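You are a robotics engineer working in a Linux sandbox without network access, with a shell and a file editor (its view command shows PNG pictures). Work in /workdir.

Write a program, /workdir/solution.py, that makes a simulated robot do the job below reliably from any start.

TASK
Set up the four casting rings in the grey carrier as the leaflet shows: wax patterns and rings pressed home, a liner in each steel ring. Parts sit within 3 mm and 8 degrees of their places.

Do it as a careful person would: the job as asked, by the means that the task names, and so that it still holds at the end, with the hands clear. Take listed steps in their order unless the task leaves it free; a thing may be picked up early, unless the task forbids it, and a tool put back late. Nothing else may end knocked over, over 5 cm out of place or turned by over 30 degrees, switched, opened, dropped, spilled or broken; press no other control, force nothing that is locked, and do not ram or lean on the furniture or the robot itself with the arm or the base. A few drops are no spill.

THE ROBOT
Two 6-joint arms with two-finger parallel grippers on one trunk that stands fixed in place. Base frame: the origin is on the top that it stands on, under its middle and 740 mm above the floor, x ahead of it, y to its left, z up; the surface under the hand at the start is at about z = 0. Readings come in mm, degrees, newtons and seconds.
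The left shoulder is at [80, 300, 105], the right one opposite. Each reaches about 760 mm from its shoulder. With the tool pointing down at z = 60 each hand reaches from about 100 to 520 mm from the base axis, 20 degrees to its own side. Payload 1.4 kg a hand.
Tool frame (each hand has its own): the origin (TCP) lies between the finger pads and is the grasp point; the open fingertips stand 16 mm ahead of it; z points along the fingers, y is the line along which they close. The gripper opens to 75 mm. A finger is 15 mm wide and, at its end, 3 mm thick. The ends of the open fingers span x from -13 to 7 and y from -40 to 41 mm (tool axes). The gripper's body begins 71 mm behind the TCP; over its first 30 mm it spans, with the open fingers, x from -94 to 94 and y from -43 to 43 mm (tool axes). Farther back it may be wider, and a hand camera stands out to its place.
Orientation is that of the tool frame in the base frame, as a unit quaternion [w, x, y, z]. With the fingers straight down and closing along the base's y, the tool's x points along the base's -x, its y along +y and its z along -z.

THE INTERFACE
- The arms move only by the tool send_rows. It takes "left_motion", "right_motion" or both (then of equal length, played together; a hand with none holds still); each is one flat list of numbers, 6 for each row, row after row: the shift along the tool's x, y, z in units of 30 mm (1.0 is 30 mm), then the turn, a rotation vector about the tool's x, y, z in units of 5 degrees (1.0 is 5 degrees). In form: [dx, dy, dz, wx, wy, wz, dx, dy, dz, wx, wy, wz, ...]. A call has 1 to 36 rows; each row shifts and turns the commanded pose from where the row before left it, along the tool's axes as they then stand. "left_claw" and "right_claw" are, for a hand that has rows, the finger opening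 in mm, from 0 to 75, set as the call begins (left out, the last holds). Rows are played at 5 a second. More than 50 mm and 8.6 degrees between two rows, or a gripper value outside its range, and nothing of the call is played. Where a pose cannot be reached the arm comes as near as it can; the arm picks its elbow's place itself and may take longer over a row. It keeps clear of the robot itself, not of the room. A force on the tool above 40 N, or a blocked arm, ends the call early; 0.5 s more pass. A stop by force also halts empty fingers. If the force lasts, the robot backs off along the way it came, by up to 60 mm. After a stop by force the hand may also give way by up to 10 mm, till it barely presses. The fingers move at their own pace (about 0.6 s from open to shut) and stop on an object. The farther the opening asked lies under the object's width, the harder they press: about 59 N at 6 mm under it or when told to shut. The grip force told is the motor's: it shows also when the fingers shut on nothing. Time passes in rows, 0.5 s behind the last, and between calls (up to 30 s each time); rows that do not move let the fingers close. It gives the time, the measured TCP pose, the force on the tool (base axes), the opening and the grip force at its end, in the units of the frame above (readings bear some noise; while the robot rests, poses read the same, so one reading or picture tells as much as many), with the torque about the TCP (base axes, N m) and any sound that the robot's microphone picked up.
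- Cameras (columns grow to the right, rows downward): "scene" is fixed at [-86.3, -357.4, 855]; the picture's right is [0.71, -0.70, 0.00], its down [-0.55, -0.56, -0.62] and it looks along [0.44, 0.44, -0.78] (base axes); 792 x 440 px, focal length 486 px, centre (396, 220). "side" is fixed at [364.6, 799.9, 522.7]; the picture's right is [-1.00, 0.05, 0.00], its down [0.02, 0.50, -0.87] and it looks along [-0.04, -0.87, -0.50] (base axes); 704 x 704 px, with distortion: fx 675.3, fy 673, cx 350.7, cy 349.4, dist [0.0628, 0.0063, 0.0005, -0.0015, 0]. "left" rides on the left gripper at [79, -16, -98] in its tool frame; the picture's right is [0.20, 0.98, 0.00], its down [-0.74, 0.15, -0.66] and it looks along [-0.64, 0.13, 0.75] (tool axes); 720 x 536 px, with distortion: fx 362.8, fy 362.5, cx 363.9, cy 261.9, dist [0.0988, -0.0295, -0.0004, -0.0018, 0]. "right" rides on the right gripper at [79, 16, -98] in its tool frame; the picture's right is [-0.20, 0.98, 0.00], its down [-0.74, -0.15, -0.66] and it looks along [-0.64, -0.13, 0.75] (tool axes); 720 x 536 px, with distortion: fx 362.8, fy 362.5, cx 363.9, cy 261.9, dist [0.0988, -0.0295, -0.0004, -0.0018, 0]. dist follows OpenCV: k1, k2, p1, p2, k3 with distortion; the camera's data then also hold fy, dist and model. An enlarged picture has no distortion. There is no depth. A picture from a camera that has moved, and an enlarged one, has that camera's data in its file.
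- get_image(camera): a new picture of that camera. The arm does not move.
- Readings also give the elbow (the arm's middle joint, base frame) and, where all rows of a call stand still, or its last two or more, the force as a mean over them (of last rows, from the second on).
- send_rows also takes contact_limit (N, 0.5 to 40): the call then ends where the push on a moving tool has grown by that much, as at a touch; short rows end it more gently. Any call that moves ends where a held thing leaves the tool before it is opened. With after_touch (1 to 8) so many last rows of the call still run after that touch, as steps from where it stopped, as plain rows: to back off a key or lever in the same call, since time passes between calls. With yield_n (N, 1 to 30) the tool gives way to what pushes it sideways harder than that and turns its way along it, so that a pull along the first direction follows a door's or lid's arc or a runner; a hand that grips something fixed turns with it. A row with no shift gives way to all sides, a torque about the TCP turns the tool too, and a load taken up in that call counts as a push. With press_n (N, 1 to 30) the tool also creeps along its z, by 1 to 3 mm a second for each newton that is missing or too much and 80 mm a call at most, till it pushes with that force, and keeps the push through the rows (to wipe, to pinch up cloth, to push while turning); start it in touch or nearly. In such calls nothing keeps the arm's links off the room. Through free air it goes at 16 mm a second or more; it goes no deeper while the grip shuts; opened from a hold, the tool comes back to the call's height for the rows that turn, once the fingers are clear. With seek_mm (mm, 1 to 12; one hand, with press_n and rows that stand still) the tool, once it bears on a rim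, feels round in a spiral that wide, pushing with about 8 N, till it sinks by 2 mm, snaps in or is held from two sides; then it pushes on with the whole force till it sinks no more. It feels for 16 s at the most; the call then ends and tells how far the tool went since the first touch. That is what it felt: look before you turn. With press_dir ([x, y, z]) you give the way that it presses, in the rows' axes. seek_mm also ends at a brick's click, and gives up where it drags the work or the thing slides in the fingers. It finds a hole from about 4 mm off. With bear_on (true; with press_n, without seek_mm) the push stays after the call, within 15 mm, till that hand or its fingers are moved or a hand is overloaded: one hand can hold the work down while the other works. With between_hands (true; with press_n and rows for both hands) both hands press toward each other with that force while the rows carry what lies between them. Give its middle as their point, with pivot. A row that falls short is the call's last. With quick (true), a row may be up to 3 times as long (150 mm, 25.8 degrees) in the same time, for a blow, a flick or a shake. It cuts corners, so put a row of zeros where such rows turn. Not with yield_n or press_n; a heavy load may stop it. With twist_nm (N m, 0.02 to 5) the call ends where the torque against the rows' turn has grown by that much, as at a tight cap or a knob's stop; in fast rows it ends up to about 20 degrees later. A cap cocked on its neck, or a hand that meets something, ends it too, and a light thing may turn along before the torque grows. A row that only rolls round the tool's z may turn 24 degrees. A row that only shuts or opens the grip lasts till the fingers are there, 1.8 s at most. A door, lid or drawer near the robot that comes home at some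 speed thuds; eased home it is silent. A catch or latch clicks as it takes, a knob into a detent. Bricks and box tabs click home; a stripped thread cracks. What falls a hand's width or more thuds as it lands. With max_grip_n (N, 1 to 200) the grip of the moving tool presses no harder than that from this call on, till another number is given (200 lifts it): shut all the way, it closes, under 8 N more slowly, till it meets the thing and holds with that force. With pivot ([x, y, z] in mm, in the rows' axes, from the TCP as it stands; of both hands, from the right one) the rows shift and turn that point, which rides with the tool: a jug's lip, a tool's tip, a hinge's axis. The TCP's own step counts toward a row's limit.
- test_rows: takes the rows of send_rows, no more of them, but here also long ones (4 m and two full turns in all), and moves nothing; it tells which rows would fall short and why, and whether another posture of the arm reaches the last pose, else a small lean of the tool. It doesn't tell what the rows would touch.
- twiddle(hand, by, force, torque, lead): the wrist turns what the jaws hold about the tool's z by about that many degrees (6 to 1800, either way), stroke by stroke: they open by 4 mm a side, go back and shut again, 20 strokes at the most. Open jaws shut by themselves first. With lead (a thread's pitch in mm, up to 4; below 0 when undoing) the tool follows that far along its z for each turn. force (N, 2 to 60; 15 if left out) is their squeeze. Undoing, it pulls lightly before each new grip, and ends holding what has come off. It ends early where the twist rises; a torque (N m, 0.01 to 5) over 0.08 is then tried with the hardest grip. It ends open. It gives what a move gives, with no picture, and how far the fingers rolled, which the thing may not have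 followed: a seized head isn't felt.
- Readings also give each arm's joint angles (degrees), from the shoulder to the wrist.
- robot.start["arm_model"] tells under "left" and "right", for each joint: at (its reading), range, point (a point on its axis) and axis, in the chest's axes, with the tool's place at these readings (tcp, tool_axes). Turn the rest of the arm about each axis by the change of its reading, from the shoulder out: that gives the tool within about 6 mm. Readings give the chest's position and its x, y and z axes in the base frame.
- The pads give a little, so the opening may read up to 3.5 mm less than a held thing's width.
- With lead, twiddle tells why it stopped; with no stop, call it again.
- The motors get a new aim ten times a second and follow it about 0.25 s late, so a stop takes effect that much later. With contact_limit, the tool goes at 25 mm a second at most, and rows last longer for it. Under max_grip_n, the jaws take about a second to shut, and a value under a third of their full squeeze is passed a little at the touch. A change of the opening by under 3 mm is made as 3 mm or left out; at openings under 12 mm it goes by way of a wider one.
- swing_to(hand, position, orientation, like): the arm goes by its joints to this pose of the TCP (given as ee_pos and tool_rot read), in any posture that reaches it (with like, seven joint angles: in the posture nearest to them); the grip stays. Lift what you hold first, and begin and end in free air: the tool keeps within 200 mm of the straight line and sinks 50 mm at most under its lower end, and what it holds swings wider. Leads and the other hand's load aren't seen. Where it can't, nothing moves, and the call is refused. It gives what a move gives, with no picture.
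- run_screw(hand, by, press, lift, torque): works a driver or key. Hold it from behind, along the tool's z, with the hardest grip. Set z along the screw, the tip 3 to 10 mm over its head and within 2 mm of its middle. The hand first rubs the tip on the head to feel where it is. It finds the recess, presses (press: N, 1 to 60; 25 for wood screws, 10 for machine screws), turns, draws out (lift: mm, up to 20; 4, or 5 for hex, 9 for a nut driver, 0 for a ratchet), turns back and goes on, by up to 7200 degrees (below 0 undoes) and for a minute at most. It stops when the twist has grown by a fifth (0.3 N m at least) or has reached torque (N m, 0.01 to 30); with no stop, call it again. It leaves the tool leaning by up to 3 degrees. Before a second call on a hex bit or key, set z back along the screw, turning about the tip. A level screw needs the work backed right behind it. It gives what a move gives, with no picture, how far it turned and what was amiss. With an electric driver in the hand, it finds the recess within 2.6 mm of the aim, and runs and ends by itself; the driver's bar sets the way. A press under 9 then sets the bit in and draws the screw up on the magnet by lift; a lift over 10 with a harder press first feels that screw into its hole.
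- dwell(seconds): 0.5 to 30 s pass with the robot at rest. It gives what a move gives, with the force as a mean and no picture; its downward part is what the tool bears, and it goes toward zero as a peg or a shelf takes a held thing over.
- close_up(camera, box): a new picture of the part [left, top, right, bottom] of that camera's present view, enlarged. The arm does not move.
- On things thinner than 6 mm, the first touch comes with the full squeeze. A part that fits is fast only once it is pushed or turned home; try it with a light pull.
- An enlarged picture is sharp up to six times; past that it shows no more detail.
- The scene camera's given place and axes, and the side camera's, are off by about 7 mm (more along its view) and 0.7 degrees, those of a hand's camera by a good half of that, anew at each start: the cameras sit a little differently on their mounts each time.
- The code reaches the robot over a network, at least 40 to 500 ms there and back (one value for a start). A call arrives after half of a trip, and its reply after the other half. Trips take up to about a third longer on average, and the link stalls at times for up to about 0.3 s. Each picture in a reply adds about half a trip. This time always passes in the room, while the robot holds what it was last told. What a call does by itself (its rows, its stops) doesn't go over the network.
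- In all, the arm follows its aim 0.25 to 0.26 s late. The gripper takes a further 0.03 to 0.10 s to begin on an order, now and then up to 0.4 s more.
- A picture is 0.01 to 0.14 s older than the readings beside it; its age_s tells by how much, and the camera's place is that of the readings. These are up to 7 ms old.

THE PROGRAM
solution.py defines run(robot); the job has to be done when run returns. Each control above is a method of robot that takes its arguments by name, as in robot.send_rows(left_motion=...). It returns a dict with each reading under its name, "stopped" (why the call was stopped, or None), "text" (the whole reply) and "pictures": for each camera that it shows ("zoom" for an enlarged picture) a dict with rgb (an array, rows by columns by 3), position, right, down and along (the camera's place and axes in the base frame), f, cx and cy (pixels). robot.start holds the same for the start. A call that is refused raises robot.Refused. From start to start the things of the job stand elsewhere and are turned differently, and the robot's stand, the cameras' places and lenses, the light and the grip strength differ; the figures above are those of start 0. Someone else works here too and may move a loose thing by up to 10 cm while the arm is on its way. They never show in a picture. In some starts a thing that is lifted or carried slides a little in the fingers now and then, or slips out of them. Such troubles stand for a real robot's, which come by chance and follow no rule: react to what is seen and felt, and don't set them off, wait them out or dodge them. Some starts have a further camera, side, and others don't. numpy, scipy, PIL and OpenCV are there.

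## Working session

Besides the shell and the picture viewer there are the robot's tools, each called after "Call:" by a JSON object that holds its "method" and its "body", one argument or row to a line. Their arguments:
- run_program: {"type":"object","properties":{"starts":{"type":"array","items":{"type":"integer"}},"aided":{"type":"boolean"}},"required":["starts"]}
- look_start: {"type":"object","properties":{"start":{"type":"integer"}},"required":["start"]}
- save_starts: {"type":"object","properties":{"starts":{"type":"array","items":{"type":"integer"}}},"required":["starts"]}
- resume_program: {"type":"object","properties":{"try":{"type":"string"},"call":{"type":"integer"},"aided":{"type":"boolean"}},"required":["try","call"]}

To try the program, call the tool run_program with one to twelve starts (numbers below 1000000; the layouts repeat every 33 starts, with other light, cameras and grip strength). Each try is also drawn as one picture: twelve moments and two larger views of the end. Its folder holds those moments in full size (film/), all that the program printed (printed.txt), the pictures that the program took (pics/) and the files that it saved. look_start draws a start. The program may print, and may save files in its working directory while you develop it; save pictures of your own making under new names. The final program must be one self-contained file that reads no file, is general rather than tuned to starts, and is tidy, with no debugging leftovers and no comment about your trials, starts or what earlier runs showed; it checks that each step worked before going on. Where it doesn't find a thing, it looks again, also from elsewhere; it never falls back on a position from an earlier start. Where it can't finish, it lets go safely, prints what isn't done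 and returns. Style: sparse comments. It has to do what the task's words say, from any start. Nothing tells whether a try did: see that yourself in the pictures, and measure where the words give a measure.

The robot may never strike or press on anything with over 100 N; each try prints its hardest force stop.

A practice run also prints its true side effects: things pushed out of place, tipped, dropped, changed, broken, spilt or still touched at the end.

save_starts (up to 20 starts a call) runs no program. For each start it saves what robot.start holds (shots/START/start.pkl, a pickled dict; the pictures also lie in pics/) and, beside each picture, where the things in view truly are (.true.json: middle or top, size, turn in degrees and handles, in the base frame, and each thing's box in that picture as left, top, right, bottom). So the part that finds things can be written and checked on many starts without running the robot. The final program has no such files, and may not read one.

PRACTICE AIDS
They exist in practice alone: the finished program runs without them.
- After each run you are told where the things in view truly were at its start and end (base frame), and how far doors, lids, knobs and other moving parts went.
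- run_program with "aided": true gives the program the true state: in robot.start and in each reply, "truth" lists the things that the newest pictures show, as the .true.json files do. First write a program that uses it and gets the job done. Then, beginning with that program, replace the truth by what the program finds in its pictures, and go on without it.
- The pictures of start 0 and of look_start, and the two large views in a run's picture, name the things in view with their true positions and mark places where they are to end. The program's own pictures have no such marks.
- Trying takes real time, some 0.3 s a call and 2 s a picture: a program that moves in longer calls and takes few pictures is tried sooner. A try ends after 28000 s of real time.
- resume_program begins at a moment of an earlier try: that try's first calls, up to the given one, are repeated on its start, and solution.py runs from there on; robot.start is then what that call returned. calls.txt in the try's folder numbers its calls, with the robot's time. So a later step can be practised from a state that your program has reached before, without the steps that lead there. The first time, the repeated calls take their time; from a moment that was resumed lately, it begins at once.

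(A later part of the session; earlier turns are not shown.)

```bash
cd /workdir; cat src/d_things.py
```

```text
# ---------------------------------------------------------------- the things on the table

def tube(radius, wall, height):
    return Shape(circles=[(0, 0, z, r) for r in (radius, radius - wall) for z in (height, 0)],
                 walls=[(radius, 0, radius, height)], solids=[(radius - wall, radius, 0, height)])


def sprue_base(radius):
    return Shape(circles=[(0, 0, 17, radius), (0, 0, 22, 5.6), (0, 0, 0, radius), (0, 0, 17, radius - 2.5),
                          (0, 0, 22, 3.55)], walls=[(radius, 0, radius, 17), (11, 4.7, 5.6, 22)],
                 solids=[(radius - 2.5, radius, 0, 17), (0, radius, 0, 4.7), (0, 5.6, 0, 22), (0, 8, 0, 14)])


def wax_pattern(colour, count, spread):
    """A stem with a ball, and large and small crowns in turn around it."""
    crowns = [(turn(Z, k * 2 * np.pi / count) @ shift(spread, 0, 32.7),
               np.array([(4.5, 5, 3.1), (3.3, 4.3, 3.1)][k % 2]), 3.3) for k in range(count)]
    shape = Shape(circles=[(0, 0, .2, 1.2)], walls=[(2, 1.5, 2, 17)], solids=[(0, 1.2, .2, 2), (0, 2, 1.5, 19)],
                  lumps=crowns + [(shift(z=21.2), np.array([3.9, 3.9, 4.1]), 1.9)], colour=colour)
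    shape.radius, shape.height, shape.crowns = 5 + .77 * spread, 36, np.array([T[:3, 3] for T, _, _ in crowns])
    shape.balls = np.array([(0, 0, z, 2) for z in (2, 6, 10, 14)] + [(0, 0, 21, 4)]
                           + [(*crown, 4.5) for crown in shape.crowns])
    return shape


class Part:
    def __init__(self, kind, pocket, name, colour, shape, rests):
        """rests lists the poses in which the part can lie on the table, with its middle over the origin."""
        self.kind, self.pocket, self.name, self.colour, self.shape = kind, pocket, name, colour, shape
        self.rests, self.pose, self.guesses, self.tried = rests, None, [], []
        self.placed = self.snapped = self.doubted = self.missed = self.done = False
        self.tries = self.fumbles = self.presses = self.cleared = 0
        self.trouble = 'an earlier step is not done'
        self.soft, self.snaps = kind != 'pattern' and 'steel' not in name, kind in ('pattern', 'ring')
        self.give = .06 if 'steel' in name else {'base': .2, 'pattern': .65, 'ring': .4, 'liner': .12}[kind]
        self.middle, self.squash = shape.height / 2 * UP, np.eye(4)

    @property
    def centre(self):
        return apply(self.pose, self.middle)

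    @property
    def underside(self):
        return self.lowest(self.pose)

    @property
    def overturned(self):
        """Whether the part has to be tipped before a hand can set it in."""
        return lean(self.pose) > {'base': 40, 'pattern': 100}.get(self.kind, 180) * DEG

    def lowest(self, pose):
        """The height of the lowest point at each pose."""
        if self.kind == 'pattern':
            return (apply(pose, self.shape.balls[:, :3])[..., 2] - self.shape.balls[:, 3]).min(-1)
        _, outer, bottom, top = self.shape.solids.T
        rise, sine = pose[..., 2, 2:3], np.sin(lean(pose))[..., None]
        return pose[..., 2, 3] + (np.minimum(rise * bottom, rise * top) - outer * sine).min(-1)

    def distance(self, points):
        p = apply(inv(self.pose), points.reshape(-1, 3)).reshape(points.shape)
        if self.kind == 'pattern':
            return (length(p[..., None, :] - self.shape.balls[:, :3]) - self.shape.balls[:, 3]).min(-1)
        height = 18 if self.kind == 'base' else self.shape.height
        return slab_distance(length(p[..., :2]) - self.shape.radius, abs(p[..., 2] - height / 2) - height / 2)

    def shows_colour(self, views):
        """Whether the part's outline runs along its own colour or, for a grey part, not along that of a silicone ring."""
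        outlines = [view.project(apply(self.pose, visible_outline(view, self.shape, self.pose, 2.)[0])) for view in views]

        def share(colour):
            tints = [view.tint(colour, pixels) for view, pixels in zip(views, outlines)]
            return 2 * np.concatenate([[.75], *tints]).mean() - 1

        return max(share('green'), share('yellow')) < .4 if self.colour == 'grey' else share(self.colour) > .6

    def is_gone(self, views):
        """Whether pictures show bare table where the part was."""
        if self.kind == 'pattern':
            points = apply(self.pose, grid([-3, 0, 3], [-3, 0, 3], [21, 31]))
        else:
            points = apply(self.pose @ turn(Z, np.arange(6) * np.pi / 3), grid([self.shape.radius - 4], [0], [4, 13]))
        empty, seen = emptiness(views, points.reshape(-1, 3))
        return empty.sum() > .8 * seen.sum()

    def hides(self, eye, points):
        rays = unit(eye - points)
        along = ((self.centre - points) * rays).sum(-1)
        hidden = length(points + np.maximum(along, 0)[:, None] * rays - self.centre) < 42
        steps = np.maximum(along[hidden, None] + np.arange(-40, 40, 1.2), 1.5)
        marched = apply(inv(self.pose), (points[hidden, None] + rays[hidden, None] * steps[..., None]).reshape(-1, 3))
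        hidden[hidden] = self.shape.contains(marched, .4).reshape(steps.shape).any(-1)
        return hidden


class Carrier:
    name = 'carrier'
    shape = Shape(circles=DISCS.circles + [(*POCKETS[c], 14, BASE_RADII[c] + .75) for c in COLOURS],
                  lines=[((75 * s, -60, 14), (75 * s, 60, 14)) for s in (-1, 1)]
                  + [((-62, 73 * s, 14), (62, 73 * s, 14)) for s in (-1, 1)])

    def __init__(self, pose):
        self.pose = pose

    def distance(self, points):
        p = apply(inv(self.pose), points.reshape(-1, 3)).reshape(points.shape)
        return slab_distance(abs(p[..., 0]) - 75, abs(p[..., 1]) - 73, p[..., 2] - 14)

    def hides(self, eye, points):
        return self.distance(points) < 1


def slab_distance(*gaps):
    gaps = np.stack(gaps, -1)
    return length(np.maximum(gaps, 0)) + np.minimum(gaps.max(-1), 0)


def parts_list():
    """The parts in the order of the leaflet's steps."""
    def lying(height, tilt, middle):
        return shift(z=height) @ turn(Y, tilt * DEG) @ shift(z=-middle)

    parts = [Part('base', c, c + ' sprue base', c, sprue_base(BASE_RADII[c]), [np.eye(4)]) for c in COLOURS]
    parts += [Part('pattern', c, c + ' wax pattern', c, wax_pattern(c, count, spread),
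                   [lying(floor + 1.7 + 18 * np.cos(tilt * DEG), tilt, 18) for floor in (0, 11)])
              for c, count, spread, tilt in zip(COLOURS, (1, 2, 3, 4), (0, 6.2, 7.7, 9.3), (87, 87, 77, 72))]
    for kind, pocket, name, colour, radius, wall, height in [
            ('ring', 'red', 'small steel ring', 'grey', 17, 1.5, 54),
            ('ring', 'green', 'green silicone ring', 'green', 20, 2.9, 54),
            ('ring', 'yellow', 'yellow silicone ring', 'yellow', 22.5, 2.9, 54),
            ('ring', 'blue', 'large steel ring', 'grey', 25, 1.5, 54),
            ('liner', 'red', 'small ring liner', 'grey', 14.7, 1.5, 50),
            ('liner', 'blue', 'large ring liner', 'grey', 22.7, 1.5, 50)]:
        parts.append(Part(kind, pocket, name, colour, tube(radius, wall, height),
                          [np.eye(4), lying(radius, 90, height / 2)]))
    return parts


def mean_over_views(views, points, judge):
    """The mean of judge(view, selection) over the views that show each point."""
    total, count = np.zeros(len(points)), np.zeros(len(points))
    for view in views:
        weight = view.shows(points) * np.clip(2.4 - length(points - view.eye) / 250, 0, 1)
        if weight.any():
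            total[weight > 0] += weight[weight > 0] * judge(view, weight > 0)
            count += weight
    return total / (count + .7)


def colour_score(views, colour, points):
    return mean_over_views(views, points, lambda view, k: view.has_colour(colour, points[k]))


def likeness(views, part, T, slack):
    """How well the pictures agree with a part at each of many poses that may be slack mm off."""
    def sides(view, k, z, aside):
        across = unit(np.cross(T[k, :3, 2], T[k, :3, 3] - view.eye))
        return apply(T[k], z[:, None] * UP) + aside[:, None] * across[:, None]

    def rims(view, k):
        out, along = spokes(12)
        r, _, _, top = part.shape.walls[0]
        points = apply(T[k], np.vstack([r * out + z * UP for _, _, z, r in part.shape.circles[:2]]))
        points = np.hstack([points, sides(view, k, *grid(np.array([.2, .5, .8]) * top, [-r, r]).T)])
        tangents = np.vstack([along, along, [UP] * 6]) @ np.swapaxes(T[k, :3, :3], 1, 2)
        return view.agreement(points, tangents, slack).mean(-1)

    def stem(view, k):
        z, aside, worth = np.array([(2, 0, 2), (6, 0, 1), (10, 0, 1), (14, 0, 1), (18, 0, 1), (21, 2, 1), (21, -2, 1),
                                    (26, 0, 1), (-3.5, 0, -2)]
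                                   + [(z, aside, -1.2) for z in (1, 7, 13) for aside in (-4.5, 4.5)]).T
        return view.has_colour(part.colour, sides(view, k, z, aside)) @ worth / 9

    if len(T) > 6000:
        return np.concatenate([likeness(views, part, half, slack) for half in np.array_split(T, 2)])
    return mean_over_views(views, apply(T, part.middle / 2), stem if part.kind == 'pattern' else rims)


def peaks(scores, points, count):
    """The indices of the best scores that lie apart from each other."""
    scores, found = scores.copy(), []
    while len(found) < count and (scores > .12).any():
        found.append(scores.argmax())
        scores[length(points - points[found[-1]]) < 15] = 0
    return found


def candidates(views, part, places, middle):
    """The likeliest resting poses of a part over some places, each with a score that falls far from a middle."""
    found = []
    for rest in part.rests:
        upright = lean(rest) == 0
        probe = apply(rest, part.middle) + (UP * 8 if part.kind == 'base' else 0)
        kept = places if upright and part.colour == 'grey' else \
            places[colour_score(views, part.colour, places + probe) > (.5 if part.colour == 'grey' else .3)]
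        turns = turn(Z, np.arange(0, 1 if upright else 360 if part.kind == 'pattern' else 180, 9) * DEG) @ rest
        scores = np.array([likeness(views, part, shift(*kept.T) @ T, 2) for T in turns])
        remoteness = np.maximum(length(kept - middle) - 300, 0) / 1500
        for k in peaks(scores.max(0) - remoteness, kept, 4):
            score, T = scores[:, k].max(), shift(*kept[k]) @ turns[scores[:, k].argmax()]
            if part.kind != 'pattern':
                centre = apply(T, part.middle)
                near = sorted((v for v in views if v.shows(centre)), key=lambda view: length(view.eye - centre))[:7]
                T = fit(near, part.shape, T, shift(*centre), [4, 4, 1, .02, .02, .15], (4, 3, 2, 1.5), 3.)[0]
                score = support(near, part.shape, T, 1)
            found.append((score - remoteness[k], T))
    return found


def best_spin(views, part, T, screens=()):
    """The pose turned about the part's own axis so that its crowns agree with the pictures."""
    poses = T @ turn(Z, np.arange(0, 360 if part.kind == 'pattern' else 1, 10) * DEG)
    return max(poses, key=lambda pose: support(views, part.shape, pose, 1.3, screens))


def anywhere(views, part, point):
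    """Rough poses of a part that may lie any way round near a point."""
    places = point * [1, 1, 0] + rng.uniform([-65, -65, 2], [65, 65, 62], (150000, 3))
    if part.colour != 'grey':
        places = places[colour_score(views, part.colour, places) > .5]
    if len(places) < 5:
        return []
    poses = shift(*rng.choice(places, 120000).T)
    poses[:, :3, :3] = Rotation.from_quat(rng.normal(size=(len(poses), 4))).as_matrix()
    centring = shift(*-part.middle)
    poses = poses[np.argsort(-likeness(views, part, poses @ centring, 4))[:400]]
    for slack in (4, 3, 2, 1.5):
        trials = poses[:, None] @ twist(rng.normal(size=(40, 6)) * [.6, .6, .6, .025, .025, 0] * slack)
        scores = likeness(views, part, trials.reshape(-1, 4, 4) @ centring, slack).reshape(len(poses), -1)
        poses = trials[np.arange(len(poses)), scores.argmax(1)]
    return [poses[k] @ centring for k in peaks(scores.max(1), poses[:, :3, 3], 3)]


def measure(views, part, pose, screens):
    """Finds a part from a rough pose in pictures whose cameras are a little off. Gives its pose and a score."""
    def refine(views, T, scale, slack):
        T = best_spin(views, part, T, screens)
        return search(views, part.shape, T, shift(*apply(T, part.middle)), spread * scale, screens, slack, 1.)

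    tilt = .2 if part.kind == 'pattern' else .06
    x, pivot, spread = np.zeros(6), shift(*apply(pose, part.middle)), np.array([4, 4, 3, tilt, tilt, .2])
    for scale in (1, .6, .3):
        trials = x + rng.normal(size=(1200, 6)) * scale
        scores = likeness(views, part, nudged(pose, trials * spread, pivot), 2.5 * scale) - .008 * (trials ** 2).sum(-1)
        x = trials[np.argsort(-scores)[:8]].mean(0)
    pose = nudged(pose, x * spread, pivot)
    poses, scores = zip(*[refine([view], pose, .6, 2.) for view in views])
    seen = apply(np.array(poses), part.middle)
    rays = unit(seen - [view.eye for view in views])
    across = np.eye(3) - .97 * rays[:, :, None] * rays[:, None, :]
    centre = np.linalg.solve(across.sum(0), np.einsum('vij,vj->i', across, seen))
    gaps = np.einsum('vij,vj->vi', across, centre - seen)
    views = [view.shifted(gap) for view, gap in zip(views, gaps)]
    best = np.argmax(scores)
    pose, score = refine(views, shift(*centre - seen[best]) @ poses[best], .3, 1.)
    if part.kind in ('ring', 'liner') and lean(pose) > 90 * DEG:
        pose = pose @ shift(z=part.shape.height) @ turn(X, np.pi)
    return pose, min(score, min(scores) + .12) - .04 * max(0, length(gaps).max() - 3)


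class Leaflet:
    WIDTH, HEIGHT, LEAN = 420, 265, .53

    def __init__(self, pose):
        self.pose = pose

    def distance(self, points):
        x, y, z = np.moveaxis(apply(inv(self.pose), points.reshape(-1, 3)).reshape(points.shape), -1, 0)
        return slab_distance((self.LEAN * z - x) / np.hypot(1, self.LEAN), abs(y) - self.WIDTH / 2, z - self.HEIGHT) - 3


def emptiness(views, points):
    """For each point, how many pictures show bare table through it, and how many show it at all."""
    empty, seen = np.zeros((2, len(points)))
    for view in views:
        near = np.flatnonzero(abs(points - view.eye)[:, :2].max(-1) < 520)
        pixels = view.project(points[near])
        shown = view.sample(view.robot_depth(), pixels) > 1e5
        table = cv2.erode(view.colour('table'), np.ones((3, 3))) > 0
        empty[near] += shown & view.sample(table, pixels)
        seen[near] += shown
    return empty, seen


def footprint_scores(views, poses, inside, outside):
    """For each pose of a footprint, how well the table is covered inside it and bare outside."""
    low, high = poses[:, :2, 3].min(0) - 240, poses[:, :2, 3].max(0) + 240
    xs, ys = (np.arange(a, b, 2.) for a, b in zip(low, high))
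    empty, seen = emptiness(views, grid(xs, ys, [0.]))
    covered = (np.clip(1 - 6 * empty / (seen + .1), -1, 1) * (seen > 0)).reshape(len(xs), -1)
    return sum(sign * ndimage.map_coordinates(covered, ((apply(poses, point)[:, :2] - low) / 2).T, order=0)
               for points, sign in ((inside, 1), (outside, -1)) for point in points)


def find_leaflets(views):
    half = Leaflet.WIDTH / 2
    inside = np.vstack([grid([3, 30], np.linspace(3 - half, half - 3, 12), [0]),
                        grid([10, 20, 40, 60, 80], [3 - half, half - 3], [0])])
    outside = np.vstack([grid([-3, -8], np.linspace(-half, half, 12), [0]),
                         grid([10, 20, 40], [-3 - half, half + 3], [0])])
    x, y, yaw = grid(np.arange(420, 620, 3), np.arange(-700, 750, 4), np.arange(-15, 16) * DEG).T
    poses, leaflets = shift(x, y) @ turn(Z, yaw), []
    scores = footprint_scores(views, poses, inside, outside)
    while scores.max() > 15:
        k = scores.argmax()
        leaflets.append(Leaflet(poses[k]))
        scores[abs(y - y[k]) < Leaflet.WIDTH] = 0
    return leaflets


def track_carrier(views, last):
    """The carrier's rough pose, somewhere around its last one."""
    x, y, yaw = grid(np.arange(-130, 131, 2.5), np.arange(-130, 131, 2.5), np.arange(-30, 31, 2) * DEG).T
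    poses, along = shift(x, y) @ last @ turn(Z, yaw), np.linspace(-58, 58, 9)
    inside, outside = (np.vstack([grid([-75 - gap, 75 + gap], along, [0]), grid(along, [-73 - gap, 73 + gap], [0])])
                       for gap in (-2, 4))
    scores = footprint_scores(views, poses, inside, outside)
    x, y, yaw = (v[scores > scores.max() - 1.5].mean() for v in (x, y, yaw))
    return shift(x, y) @ last @ turn(Z, yaw)


class Clutter:
    """Whatever else stands on the table: the space that no picture shows to be empty."""
    STEP, CORNER = 5., np.array([-60., -520., 2.])

    def __init__(self, views):
        shape = (146, 270, 22)
        points = self.CORNER + self.STEP * grid(*map(np.arange, shape))
        empty, seen = (a.reshape(shape) for a in emptiness(views, points))
        solid, points = empty < np.clip(.25 * seen, .5, 3.5), points.reshape(*shape, 3)
        solid[..., 3:] = np.logical_and.accumulate(solid[..., 3:], -1)
        self.ground, self.bare = points[..., 0, :] * [1, 1, 0], ~solid[..., 0]
        self.table = ndimage.binary_closing(np.pad(self.bare, 10), iterations=9)[10:-10, 10:-10]
        crowded = (self.ground[..., 1] < -100) & (self.ground[..., 0] > 130)
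        self.height = (solid * points[..., 2]).max(-1) * (self.table | crowded)
        self.height = np.where(self.ground[..., 0] < 130, np.minimum(self.height, 5), self.height)
        self.explain([])

    def explain(self, things):
        """Takes known things off the map."""
        for thing in things:
            margin = 8 if isinstance(thing, Part) else 18
            self.height *= np.minimum(*(thing.distance(self.ground + z * UP) for z in (4, 15))) > margin
        blobs = ndimage.label(ndimage.binary_opening(self.height > 0, np.ones((3, 3))))[0]
        large = (blobs > 0) & (np.bincount(blobs.ravel())[blobs] > 30)
        self.height = ndimage.grey_opening(self.height, (2, 2)) * ndimage.binary_dilation(large)
        self.field = ndimage.distance_transform_edt(np.arange(40) * self.STEP > self.height[..., None] - 1) * self.STEP

    def carve(self, views):
        """Lowers the map where closer pictures show bare table through it."""
        taken = self.height > 0
        levels = self.CORNER[2] + self.STEP * np.arange(22)
        empty, _ = emptiness(views, (self.ground[taken][:, None] + levels[:, None] * UP).reshape(-1, 3))
        self.height[taken] = (levels * (empty.reshape(-1, 22) == 0) * (levels <= self.height[taken][:, None])).max(-1)
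        self.explain([])

    def cells(self, points):
        return np.moveaxis((points - self.CORNER) / self.STEP, -1, 0)

    def on_table(self, points):
        return ndimage.map_coordinates(self.table, self.cells(points)[:2], order=0)

    def distance(self, points):
        return ndimage.map_coordinates(self.field, self.cells(points), order=1, mode='nearest') - self.STEP / 2
```

```bash
cd /workdir; cat src/e_world.py; cat src/fake.py
```

```text
# ---------------------------------------------------------------- the room and the ways through it

MAST = np.array([(0, 0, 15, 58)] + [(-.28 * z, 0, z, 42) for z in range(60, 700, 35)], float)
ARM_FOOT = np.array([(60, 300, z, 52) for z in (20, 65)], float)
TIPS, LIMB_BALLS = 24, 14


class World:
    def __init__(self, robot):
        self.robot = robot
        self.arms = [Arm(robot, name) for name in ('left', 'right')]
        self.arms[1].partner, self.arms[0].partner = self.arms
        self.parts, self.leaflets, self.clutter, self.carrier = parts_list(), [], None, None
        self.views, self.in_doubt = [], False

    def loose(self, ignore=()):
        """The parts whose place is known and that no hand holds."""
        return [p for p in self.parts if p.pose is not None and p not in ignore and all(p is not a.held for a in self.arms)]

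    def robot_balls(self, arm):
        """All of the robot that does not belong to this arm's moving links."""
        other = arm.partner
        return np.vstack([MAST, ARM_FOOT, ARM_FOOT * [1, -1, 1, 1], other.balls(other.q, other.width, load=False)])

    def look(self, arm, point=None, half=None):
        other = arm.partner
        fingers = place_balls(other.tool, finger_balls(FINGER_FILLING, other.width))
        limbs = arm.balls(arm.q, arm.width)[-LIMB_BALLS:]
        return View(arm, np.vstack([self.robot_balls(arm), fingers, limbs]), point, half)

    def apart(self, balls, arm, q):
        """The distance between balls and an arm at given joint angles."""
        theirs = arm.balls(q, arm.width)
        mine, theirs = (b[..., np.r_[0:52:5, 52:b.shape[-2]], :] for b in (balls, theirs))
        return (length(mine[..., None, :3] - theirs[:, :3]) - mine[..., None, 3] - theirs[:, 3]).min((-1, -2))

    def room(self, arm, q, width, ignore=(), load=True, alone=False):
        """The least distance between an arm and everything else. Fingertips may touch the table and the carrier's top."""
        balls = arm.balls(q, width, load)
        p, r = balls[..., :3], balls[..., 3]
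        x, y, z = np.moveaxis(p, -1, 0)
        if self.clutter is None:
            gap = np.minimum.reduce([(455 + .5 * z - x) * .89, z - np.clip(60 - .5 * (y + 100), 60, 100), 720 - abs(y)])
        else:
            allowance = np.repeat([20, 4, -6], [TIPS, z.shape[-1] - TIPS - LIMB_BALLS, LIMB_BALLS])
            gap = np.minimum(z + allowance, self.carrier.distance(p) + allowance * (z - r > 12))
            for thing in [self.clutter] + self.leaflets + self.loose(ignore):
                gap = np.minimum(gap, thing.distance(p))
        body = np.minimum(arm.body_gap(q, balls), arm.zone_gap(q, width)) - arm.shyness
        gap, other = np.minimum((gap - r)[..., :-3].min(-1), body / 2), arm.partner
        return gap if alone else np.minimum(gap, self.apart(balls, other, other.q) - 15 - arm.shyness)

    def margins(self, arm, q, width):
        """The room, and the height over anything that may have been put on the table unseen."""
        balls = arm.balls(q, width)[..., :-5, :]
        return np.stack([self.room(arm, q, width), (balls[..., 2] - balls[..., 3]).min(-1) - 32], -1)

    def route(self, arm, goal, width):
        """Joint waypoints to a goal, with margins that may shrink only near either end."""
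        start = arm.q
        ends = np.array([start, goal])
        levers = np.array([500, 500, 400, 280, 220, 150.])
        at_ends = self.margins(arm, ends, width)

        def passable(a, b):
            q = np.linspace(a, b, int(length((b - a) * levers) / 25) + 3)
            away = length((q[:, None] - ends) * levers)[..., None]
            return (self.margins(arm, q, width) > np.minimum(18, (at_ends - 2 + .1 * away).min(1))).all()

        if passable(start, goal):
            return [goal]
        trees = [[start]], [[goal]]
        for k in range(400):
            t = (k % 2, rng.uniform())[k > 11]
            T = arm.tool_at(start + t * (goal - start))
            q = arm.joints_for(shift(z=rng.uniform(20, 100)) @ T) if k < 12 else \
                start + t * (goal - start) + rng.normal([0, -8, -12, 0, 0, 0], 6 + k / 20) * DEG * [1, 1, 1, 1.5, 1.5, 2]
            q = np.clip(q, arm.low + 3 * DEG, arm.high - 3 * DEG)
            if np.isnan(q).any() or self.margins(arm, q, width).min() < (18, 10)[k % 3 == 2]:
                continue
            found = []
            for tree in trees:
                near = sorted(tree, key=lambda path: length((path[-1] - q) * levers))[:2]
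                path = next((path for path in [tree[0]] + near if passable(path[-1], q)), None)
                if path:
                    tree.append(path + [q])
                    found.append(path)
            if len(found) == 2:
                return found[0][1:] + [q] + found[1][::-1]
        raise Setback('no free way')

    def travel(self, arm, goal, width=None):
        if np.isnan(goal).any():
            raise Setback('out of reach')
        for _ in range(3):
            try:
                return arm.follow(self.route(arm, goal, max(width or 0, arm.width)), width=width, hold=2)
            except Refusal:
                continue
        raise Setback('the arm cannot go there')

    def park(self, arm):
        goal = np.array([55 * arm.side, -25, 5, -12, 0, 0]) * DEG
        if abs(arm.q - goal).max() > 4 * DEG:
            self.travel(arm, goal)

    def sees(self, arm, q, points, width=0.):
        """Which points the camera would see from these joint angles."""
        camera = arm.tool_at(q) @ arm.lens_pose()
        p = apply(inv(camera), points)
        inside = (abs(p[:, 0]) < .85 * p[:, 2]) & (p[:, 1] > -.62 * p[:, 2]) & (p[:, 1] < .25 * p[:, 2])
        own = arm.balls(q, width)
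        balls = np.vstack([np.delete(own, np.s_[69:76], 0), self.robot_balls(arm)])
        inside[inside] = ~blocked(camera[:3, 3], points[inside], balls + [0, 0, 0, 2])
        return inside, camera[:3, 3]

    def survey_poses(self, arm, count):
        """Joint angles from which the camera covers this arm's half of the table."""
        points = grid(np.arange(0, 601, 30), np.arange(-90, 750 if arm.side > 0 else 420, 30) * arm.side, [10.])
        q = rng.uniform([-100, -60, -50, -50, -40, -112], [100, 50, 45, -5, 40, 112], (2500, 6)) * DEG
        T = arm.tool_at(q)
        q = q[(T[:, 2, 3] > 110) & (T[:, 2, 3] < 300) & ((T @ arm.mount)[:, 2, 2] < -.45)]
        q = q[self.room(arm, q, 0) > 30]
        worth = []
        for pose in q:
            seen, eye = self.sees(arm, pose, points)
            reach = length(points - eye)
            worth.append(seen * np.clip((520 - reach) / 150, 0, 1) * np.clip((eye[2] / reach - .5) / .2, 0, 1))
        worth, wanted, chosen = np.array(worth), np.ones(len(points)), []
        for _ in range(count):
            best = (worth @ wanted).argmax()
            wanted *= 1 - .65 * worth[best]
            worth[abs(q - q[best]).max(-1) < 15 * DEG] = 0
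            chosen.append(q[best])
        return chosen

    def tour(self, arm, poses):
        """Takes a whole picture at each of the poses."""
        poses, views = list(poses), []
        while poses:
            q = poses.pop(int(length((np.array(poses) - arm.q) * [2, 1, 1, 1, 1, 1]).argmin()))
            try:
                self.travel(arm, q, 0)
                views.append(self.look(arm))
            except Setback:
                continue
        self.views += views
        return views

    def survey(self):
        self.views = []
        for arm in self.arms:
            self.tour(arm, self.survey_poses(arm, 10 if arm.side > 0 else 7))
            self.park(arm)

    def target_poses(self, arm, point, count, taken):
        """Joint angles that differ as much as may be and all see a point."""
        corners, q = point + grid([-60, 0, 60], [-60, 0, 60], [0]), np.zeros((0, 6))
        for far in (300, 300, 400, 520, 700):
            more = look_poses(arm, point, (.65 * far, far), 4000)
            more = more[arm.tool_at(more)[:, 2, 3] < 280][:500]
            q = np.vstack([q] + [pose for pose in more[self.room(arm, more, 0) > 28]
                                 for seen, eye in [self.sees(arm, pose, corners)]
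                                 if seen.all() and eye[2] > .3 * length(eye - point)])
            if len(q) > 4 * count:
                break
        chosen = []
        for _ in range(min(count, len(q))):
            others = np.array(taken + chosen or [arm.q])
            chosen.append(q[length((q[:, None] - others) * [2, 1.5, 1.5, 1, 1, .6]).min(-1).argmax()])
        return chosen

    def balance(self):
        """Takes each camera's colour cast from the table, and where it sees its own fingertips."""
        points = grid(np.arange(120, 430, 10), np.arange(-280, 300, 10), [0.])
        for arm in self.arms:
            views = [view for view in self.views if view.arm is arm]
            if views:
                samples = [view.sample(view.chroma(), view.project(points))[view.shows(points)] for view in views]
                arm.cast = (np.median(np.vstack(samples), 0) - TABLE_CHROMA).astype(np.float32)
                arm.fingertip = find_fingertip(views)
        for view in self.views:
            view.cache = {}

    def sight_carrier(self, views):
        return [(view, inv(view.pose) @ T) for view in views for T in [find_discs(view)] if T is not None]

    def get_bearings(self):
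        """Looks over the whole table and calibrates both arms on the carrier. Gives the carrier's pose."""
        for arm in self.arms:
            arm.swing(np.r_[arm.q[0], 0, 0, -20 * DEG, 0, arm.q[5]])
        for arm in self.arms:
            self.park(arm)
        for _ in range(3):
            self.survey()
            self.balance()
            sightings = self.sight_carrier(self.views)
            if not sightings:
                continue
            carrier, misses = calibrate(self.arms, sightings)
            for arm in self.arms:
                taken = []
                for count in (3, 8, 4, 4):
                    if sum(view.arm is arm for view, _ in sightings) < 11 or len(taken) < 8:
                        poses = self.target_poses(arm, carrier[:3, 3], count, taken)
                        sightings += self.sight_carrier(self.tour(arm, poses))
                        carrier, misses = calibrate(self.arms, sightings)
                        taken += poses
                self.park(arm)
            if len(misses) > 9 and np.percentile(misses, 80) < 5:
                for view in self.views:
                    view.update()
                return carrier
        raise Setback('the carrier was not found')

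    def map_table(self):
        self.carrier = Carrier(self.get_bearings())
        self.leaflets = find_leaflets(self.views)
        self.take_stock(self.parts)

    def remap(self):
        """Looks over the table again, for the carrier and for the parts that are not where they were."""
        for arm in self.arms:
            self.park(arm)
        self.survey()
        fits = [self.fit_carrier(pose) for pose in (self.carrier.pose, track_carrier(self.views, self.carrier.pose))]
        self.move_carrier(max(fits, key=lambda pair: pair[1])[0])
        mixed_up = any(part.missed for part in self.parts)
        self.take_stock([p for p in self.parts if not p.placed and (mixed_up or p.pose is None or p.is_gone(self.views))])

    def fit_carrier(self, pose):
        self.move_carrier(pose)
        near = sorted(self.views, key=lambda view: length(view.eye - pose[:3, 3]) + 1e3 * ~view.shows(pose[:3, 3]))[:5]
        pose, _ = search(near, self.carrier.shape, pose, pose, [4, 4, .01, 1e-4, 1e-4, .02], self.loose(), 3.)
        note('carrier', pose[:2, 3], support(near, self.carrier.shape, pose, 1.5, self.loose()))
        return pose, support(near, self.carrier.shape, pose, 1.5, self.loose())

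    def move_carrier(self, pose):
        for part in self.parts:
            if part.placed:
                part.pose = pose @ inv(self.carrier.pose) @ part.pose
        self.carrier.pose = pose

    def take_stock(self, parts):
        """Maps the clutter and searches the pictures for parts, the plainest first, where nothing else is known."""
        self.clutter = Clutter(self.views)
        for part in parts:
            part.pose, part.guesses = None, []
        places = grid(np.arange(-30, 660, 3.), np.arange(-400, 800, 3.), [0.])
        places = places[self.clutter.on_table(places)]
        patterns, grey = [p for p in parts if p.kind == 'pattern'], [p for p in parts if p.colour == 'grey']
        for group in ([p for p in parts if p not in patterns + grey], grey, patterns):
            for thing in [self.carrier] + self.leaflets + [p for p in self.loose() if p.kind != 'pattern']:
                places = places[thing.distance(places + 10 * UP) > 3]
            found = [(score, part, T) for part in group
                     for score, T in candidates(self.views, part, places, self.carrier.pose[:3, 3]) if score > .18]
            for _, part, T in sorted(found, key=lambda entry: -entry[0]):
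                centre = apply(T, part.middle)
                taken = any(p.distance(centre * [1, 1, .5]) < 3 for p in self.loose([part]) if p.kind != 'pattern')
                if not taken and all(length(centre - apply(guess, part.middle)) > 20 for guess in part.guesses):
                    part.guesses.append(T)
                    part.pose = part.guesses[0]
        for part in parts:
            part.guesses = part.guesses[1:4]
        note('found', [(p.name, None if p.pose is None else p.centre, len(p.guesses)) for p in parts])
        self.clutter.explain([self.carrier] + self.leaflets + self.loose())
        self.views = []

    def viewpoints(self, arm, point, size, subject):
        """Joint angles from which the camera sees around a point, the rays to the camera, and how good each view is."""
        q, eyes, around = [], [], point + grid([-size, 0, size], [-size, 0, size], [0])
        for near, far in ((150, 250), (220, 340), (320, 520)):
            more = look_poses(arm, point, (near, far), 5000, (-60, 35))[:700]
            for pose in more[self.margins(arm, more, 0).min(-1) > 14][:250]:
                seen, eye = self.sees(arm, pose, around)
                if seen.sum() > 7:
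                    q, eyes = q + [pose], eyes + [eye]
            if len(q) > 25:
                break
        if not q:
            raise Setback('it cannot be seen')
        eyes = np.array(eyes)
        rays = around + unit(eyes[:, None] - around) * np.arange(20, 260, 9.)[:, None, None, None]
        things = self.leaflets + self.loose(subject) + [self.clutter]
        hidden = np.any([thing.distance(rays) < 2 for thing in things], (0, 1))
        return np.array(q), eyes, -length(eyes - point) / 600 - 1.5 * hidden.mean(-1)

    def two_sides(self, point, size, subject):
        """Brings a camera to two places from which it sees a point well, and yields its arm at each."""
        arm = min(self.arms, key=lambda arm: length(arm.shoulder[:3, 3] - point))
        self.park(arm.partner)
        q, eyes, worth = self.viewpoints(arm, point, size, subject)
        rays = unit(eyes - point)
        first = (worth + rays[:, 2] - length(q - arm.q) / 15).argmax()
        second = (worth + length(np.cross(rays, rays[first])) + .6 * rays[:, 2] - length(q - q[first]) / 12).argmax()
        for k in (first, second):
            self.travel(arm, q[k], 0)
            yield arm
import pickle,glob,sys
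sys.path.insert(0,'/workdir/dev')
from v import mont,gam
for f in sorted(glob.glob('/workdir/src/[a-x]_*.py')): exec(compile(open(f).read(),f,'exec'))
np.set_printoptions(precision=2,suppress=True,linewidth=170)
def note(*a): print(*[round(float(x),2) if isinstance(x,(float,np.floating)) else x for x in a])
class Fake:
    class Refused(Exception):pass
    def __init__(s,start): s.start=start
def load(path,errors=True):
    d=pickle.load(open(path,'rb'));w=Job(Fake(d['start']))
    if errors:
        for a,e in zip(w.arms,d['errors']):a.errors=e
    for v in d['views']:
        o=View.__new__(View);o.__dict__.update(v);o.arm=w.arms[v['hand']=='right'];o.cache={};w.views.append(o)
    w.data=d;w.truth={t['name']:t for t in d['start'].get('truth',[])}
    return w
def rundir(run): return glob.glob('/workdir/runs/%s*'%run)[0]
def world(run,call=None):
    cks=sorted(int(f.split('ck')[-1][:-4]) for f in glob.glob(rundir(run)+'/ck*.pkl'))
    return restore(rundir(run)+'/ck%d.pkl'%(call or cks[0]),Fake(None))
def shot(w,run,n):
    d=pickle.load(open(rundir(run)+'/v%03d.pkl'%n,'rb'));V=[]
    for v in d['views']:
        o=View.__new__(View);o.__dict__.update(v);o.arm=w.arms[v['arm']=='right'];o.cache={};V.append(o)
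    P={p.name:p for p in w.parts};P['carrier']=w.carrier;S=[]
    for name,pose in d['screens']:P[name].pose=pose;S.append(P[name])
    P[d['name']].squash=d.get('squash')
    return V,P[d['name']],d['pose'],S
def draw(v,shape,T,screens=(),g=.6):
    im=gam(v.rgb,g).copy();pts,_=visible_outline(v,shape,T,2.,screens)
    for p in v.project(apply(T,pts)):cv2.circle(im,(int(round(p[0]*8)),int(round(p[1]*8))),10,(255,0,255),-1,cv2.LINE_AA,3)
    return im
```

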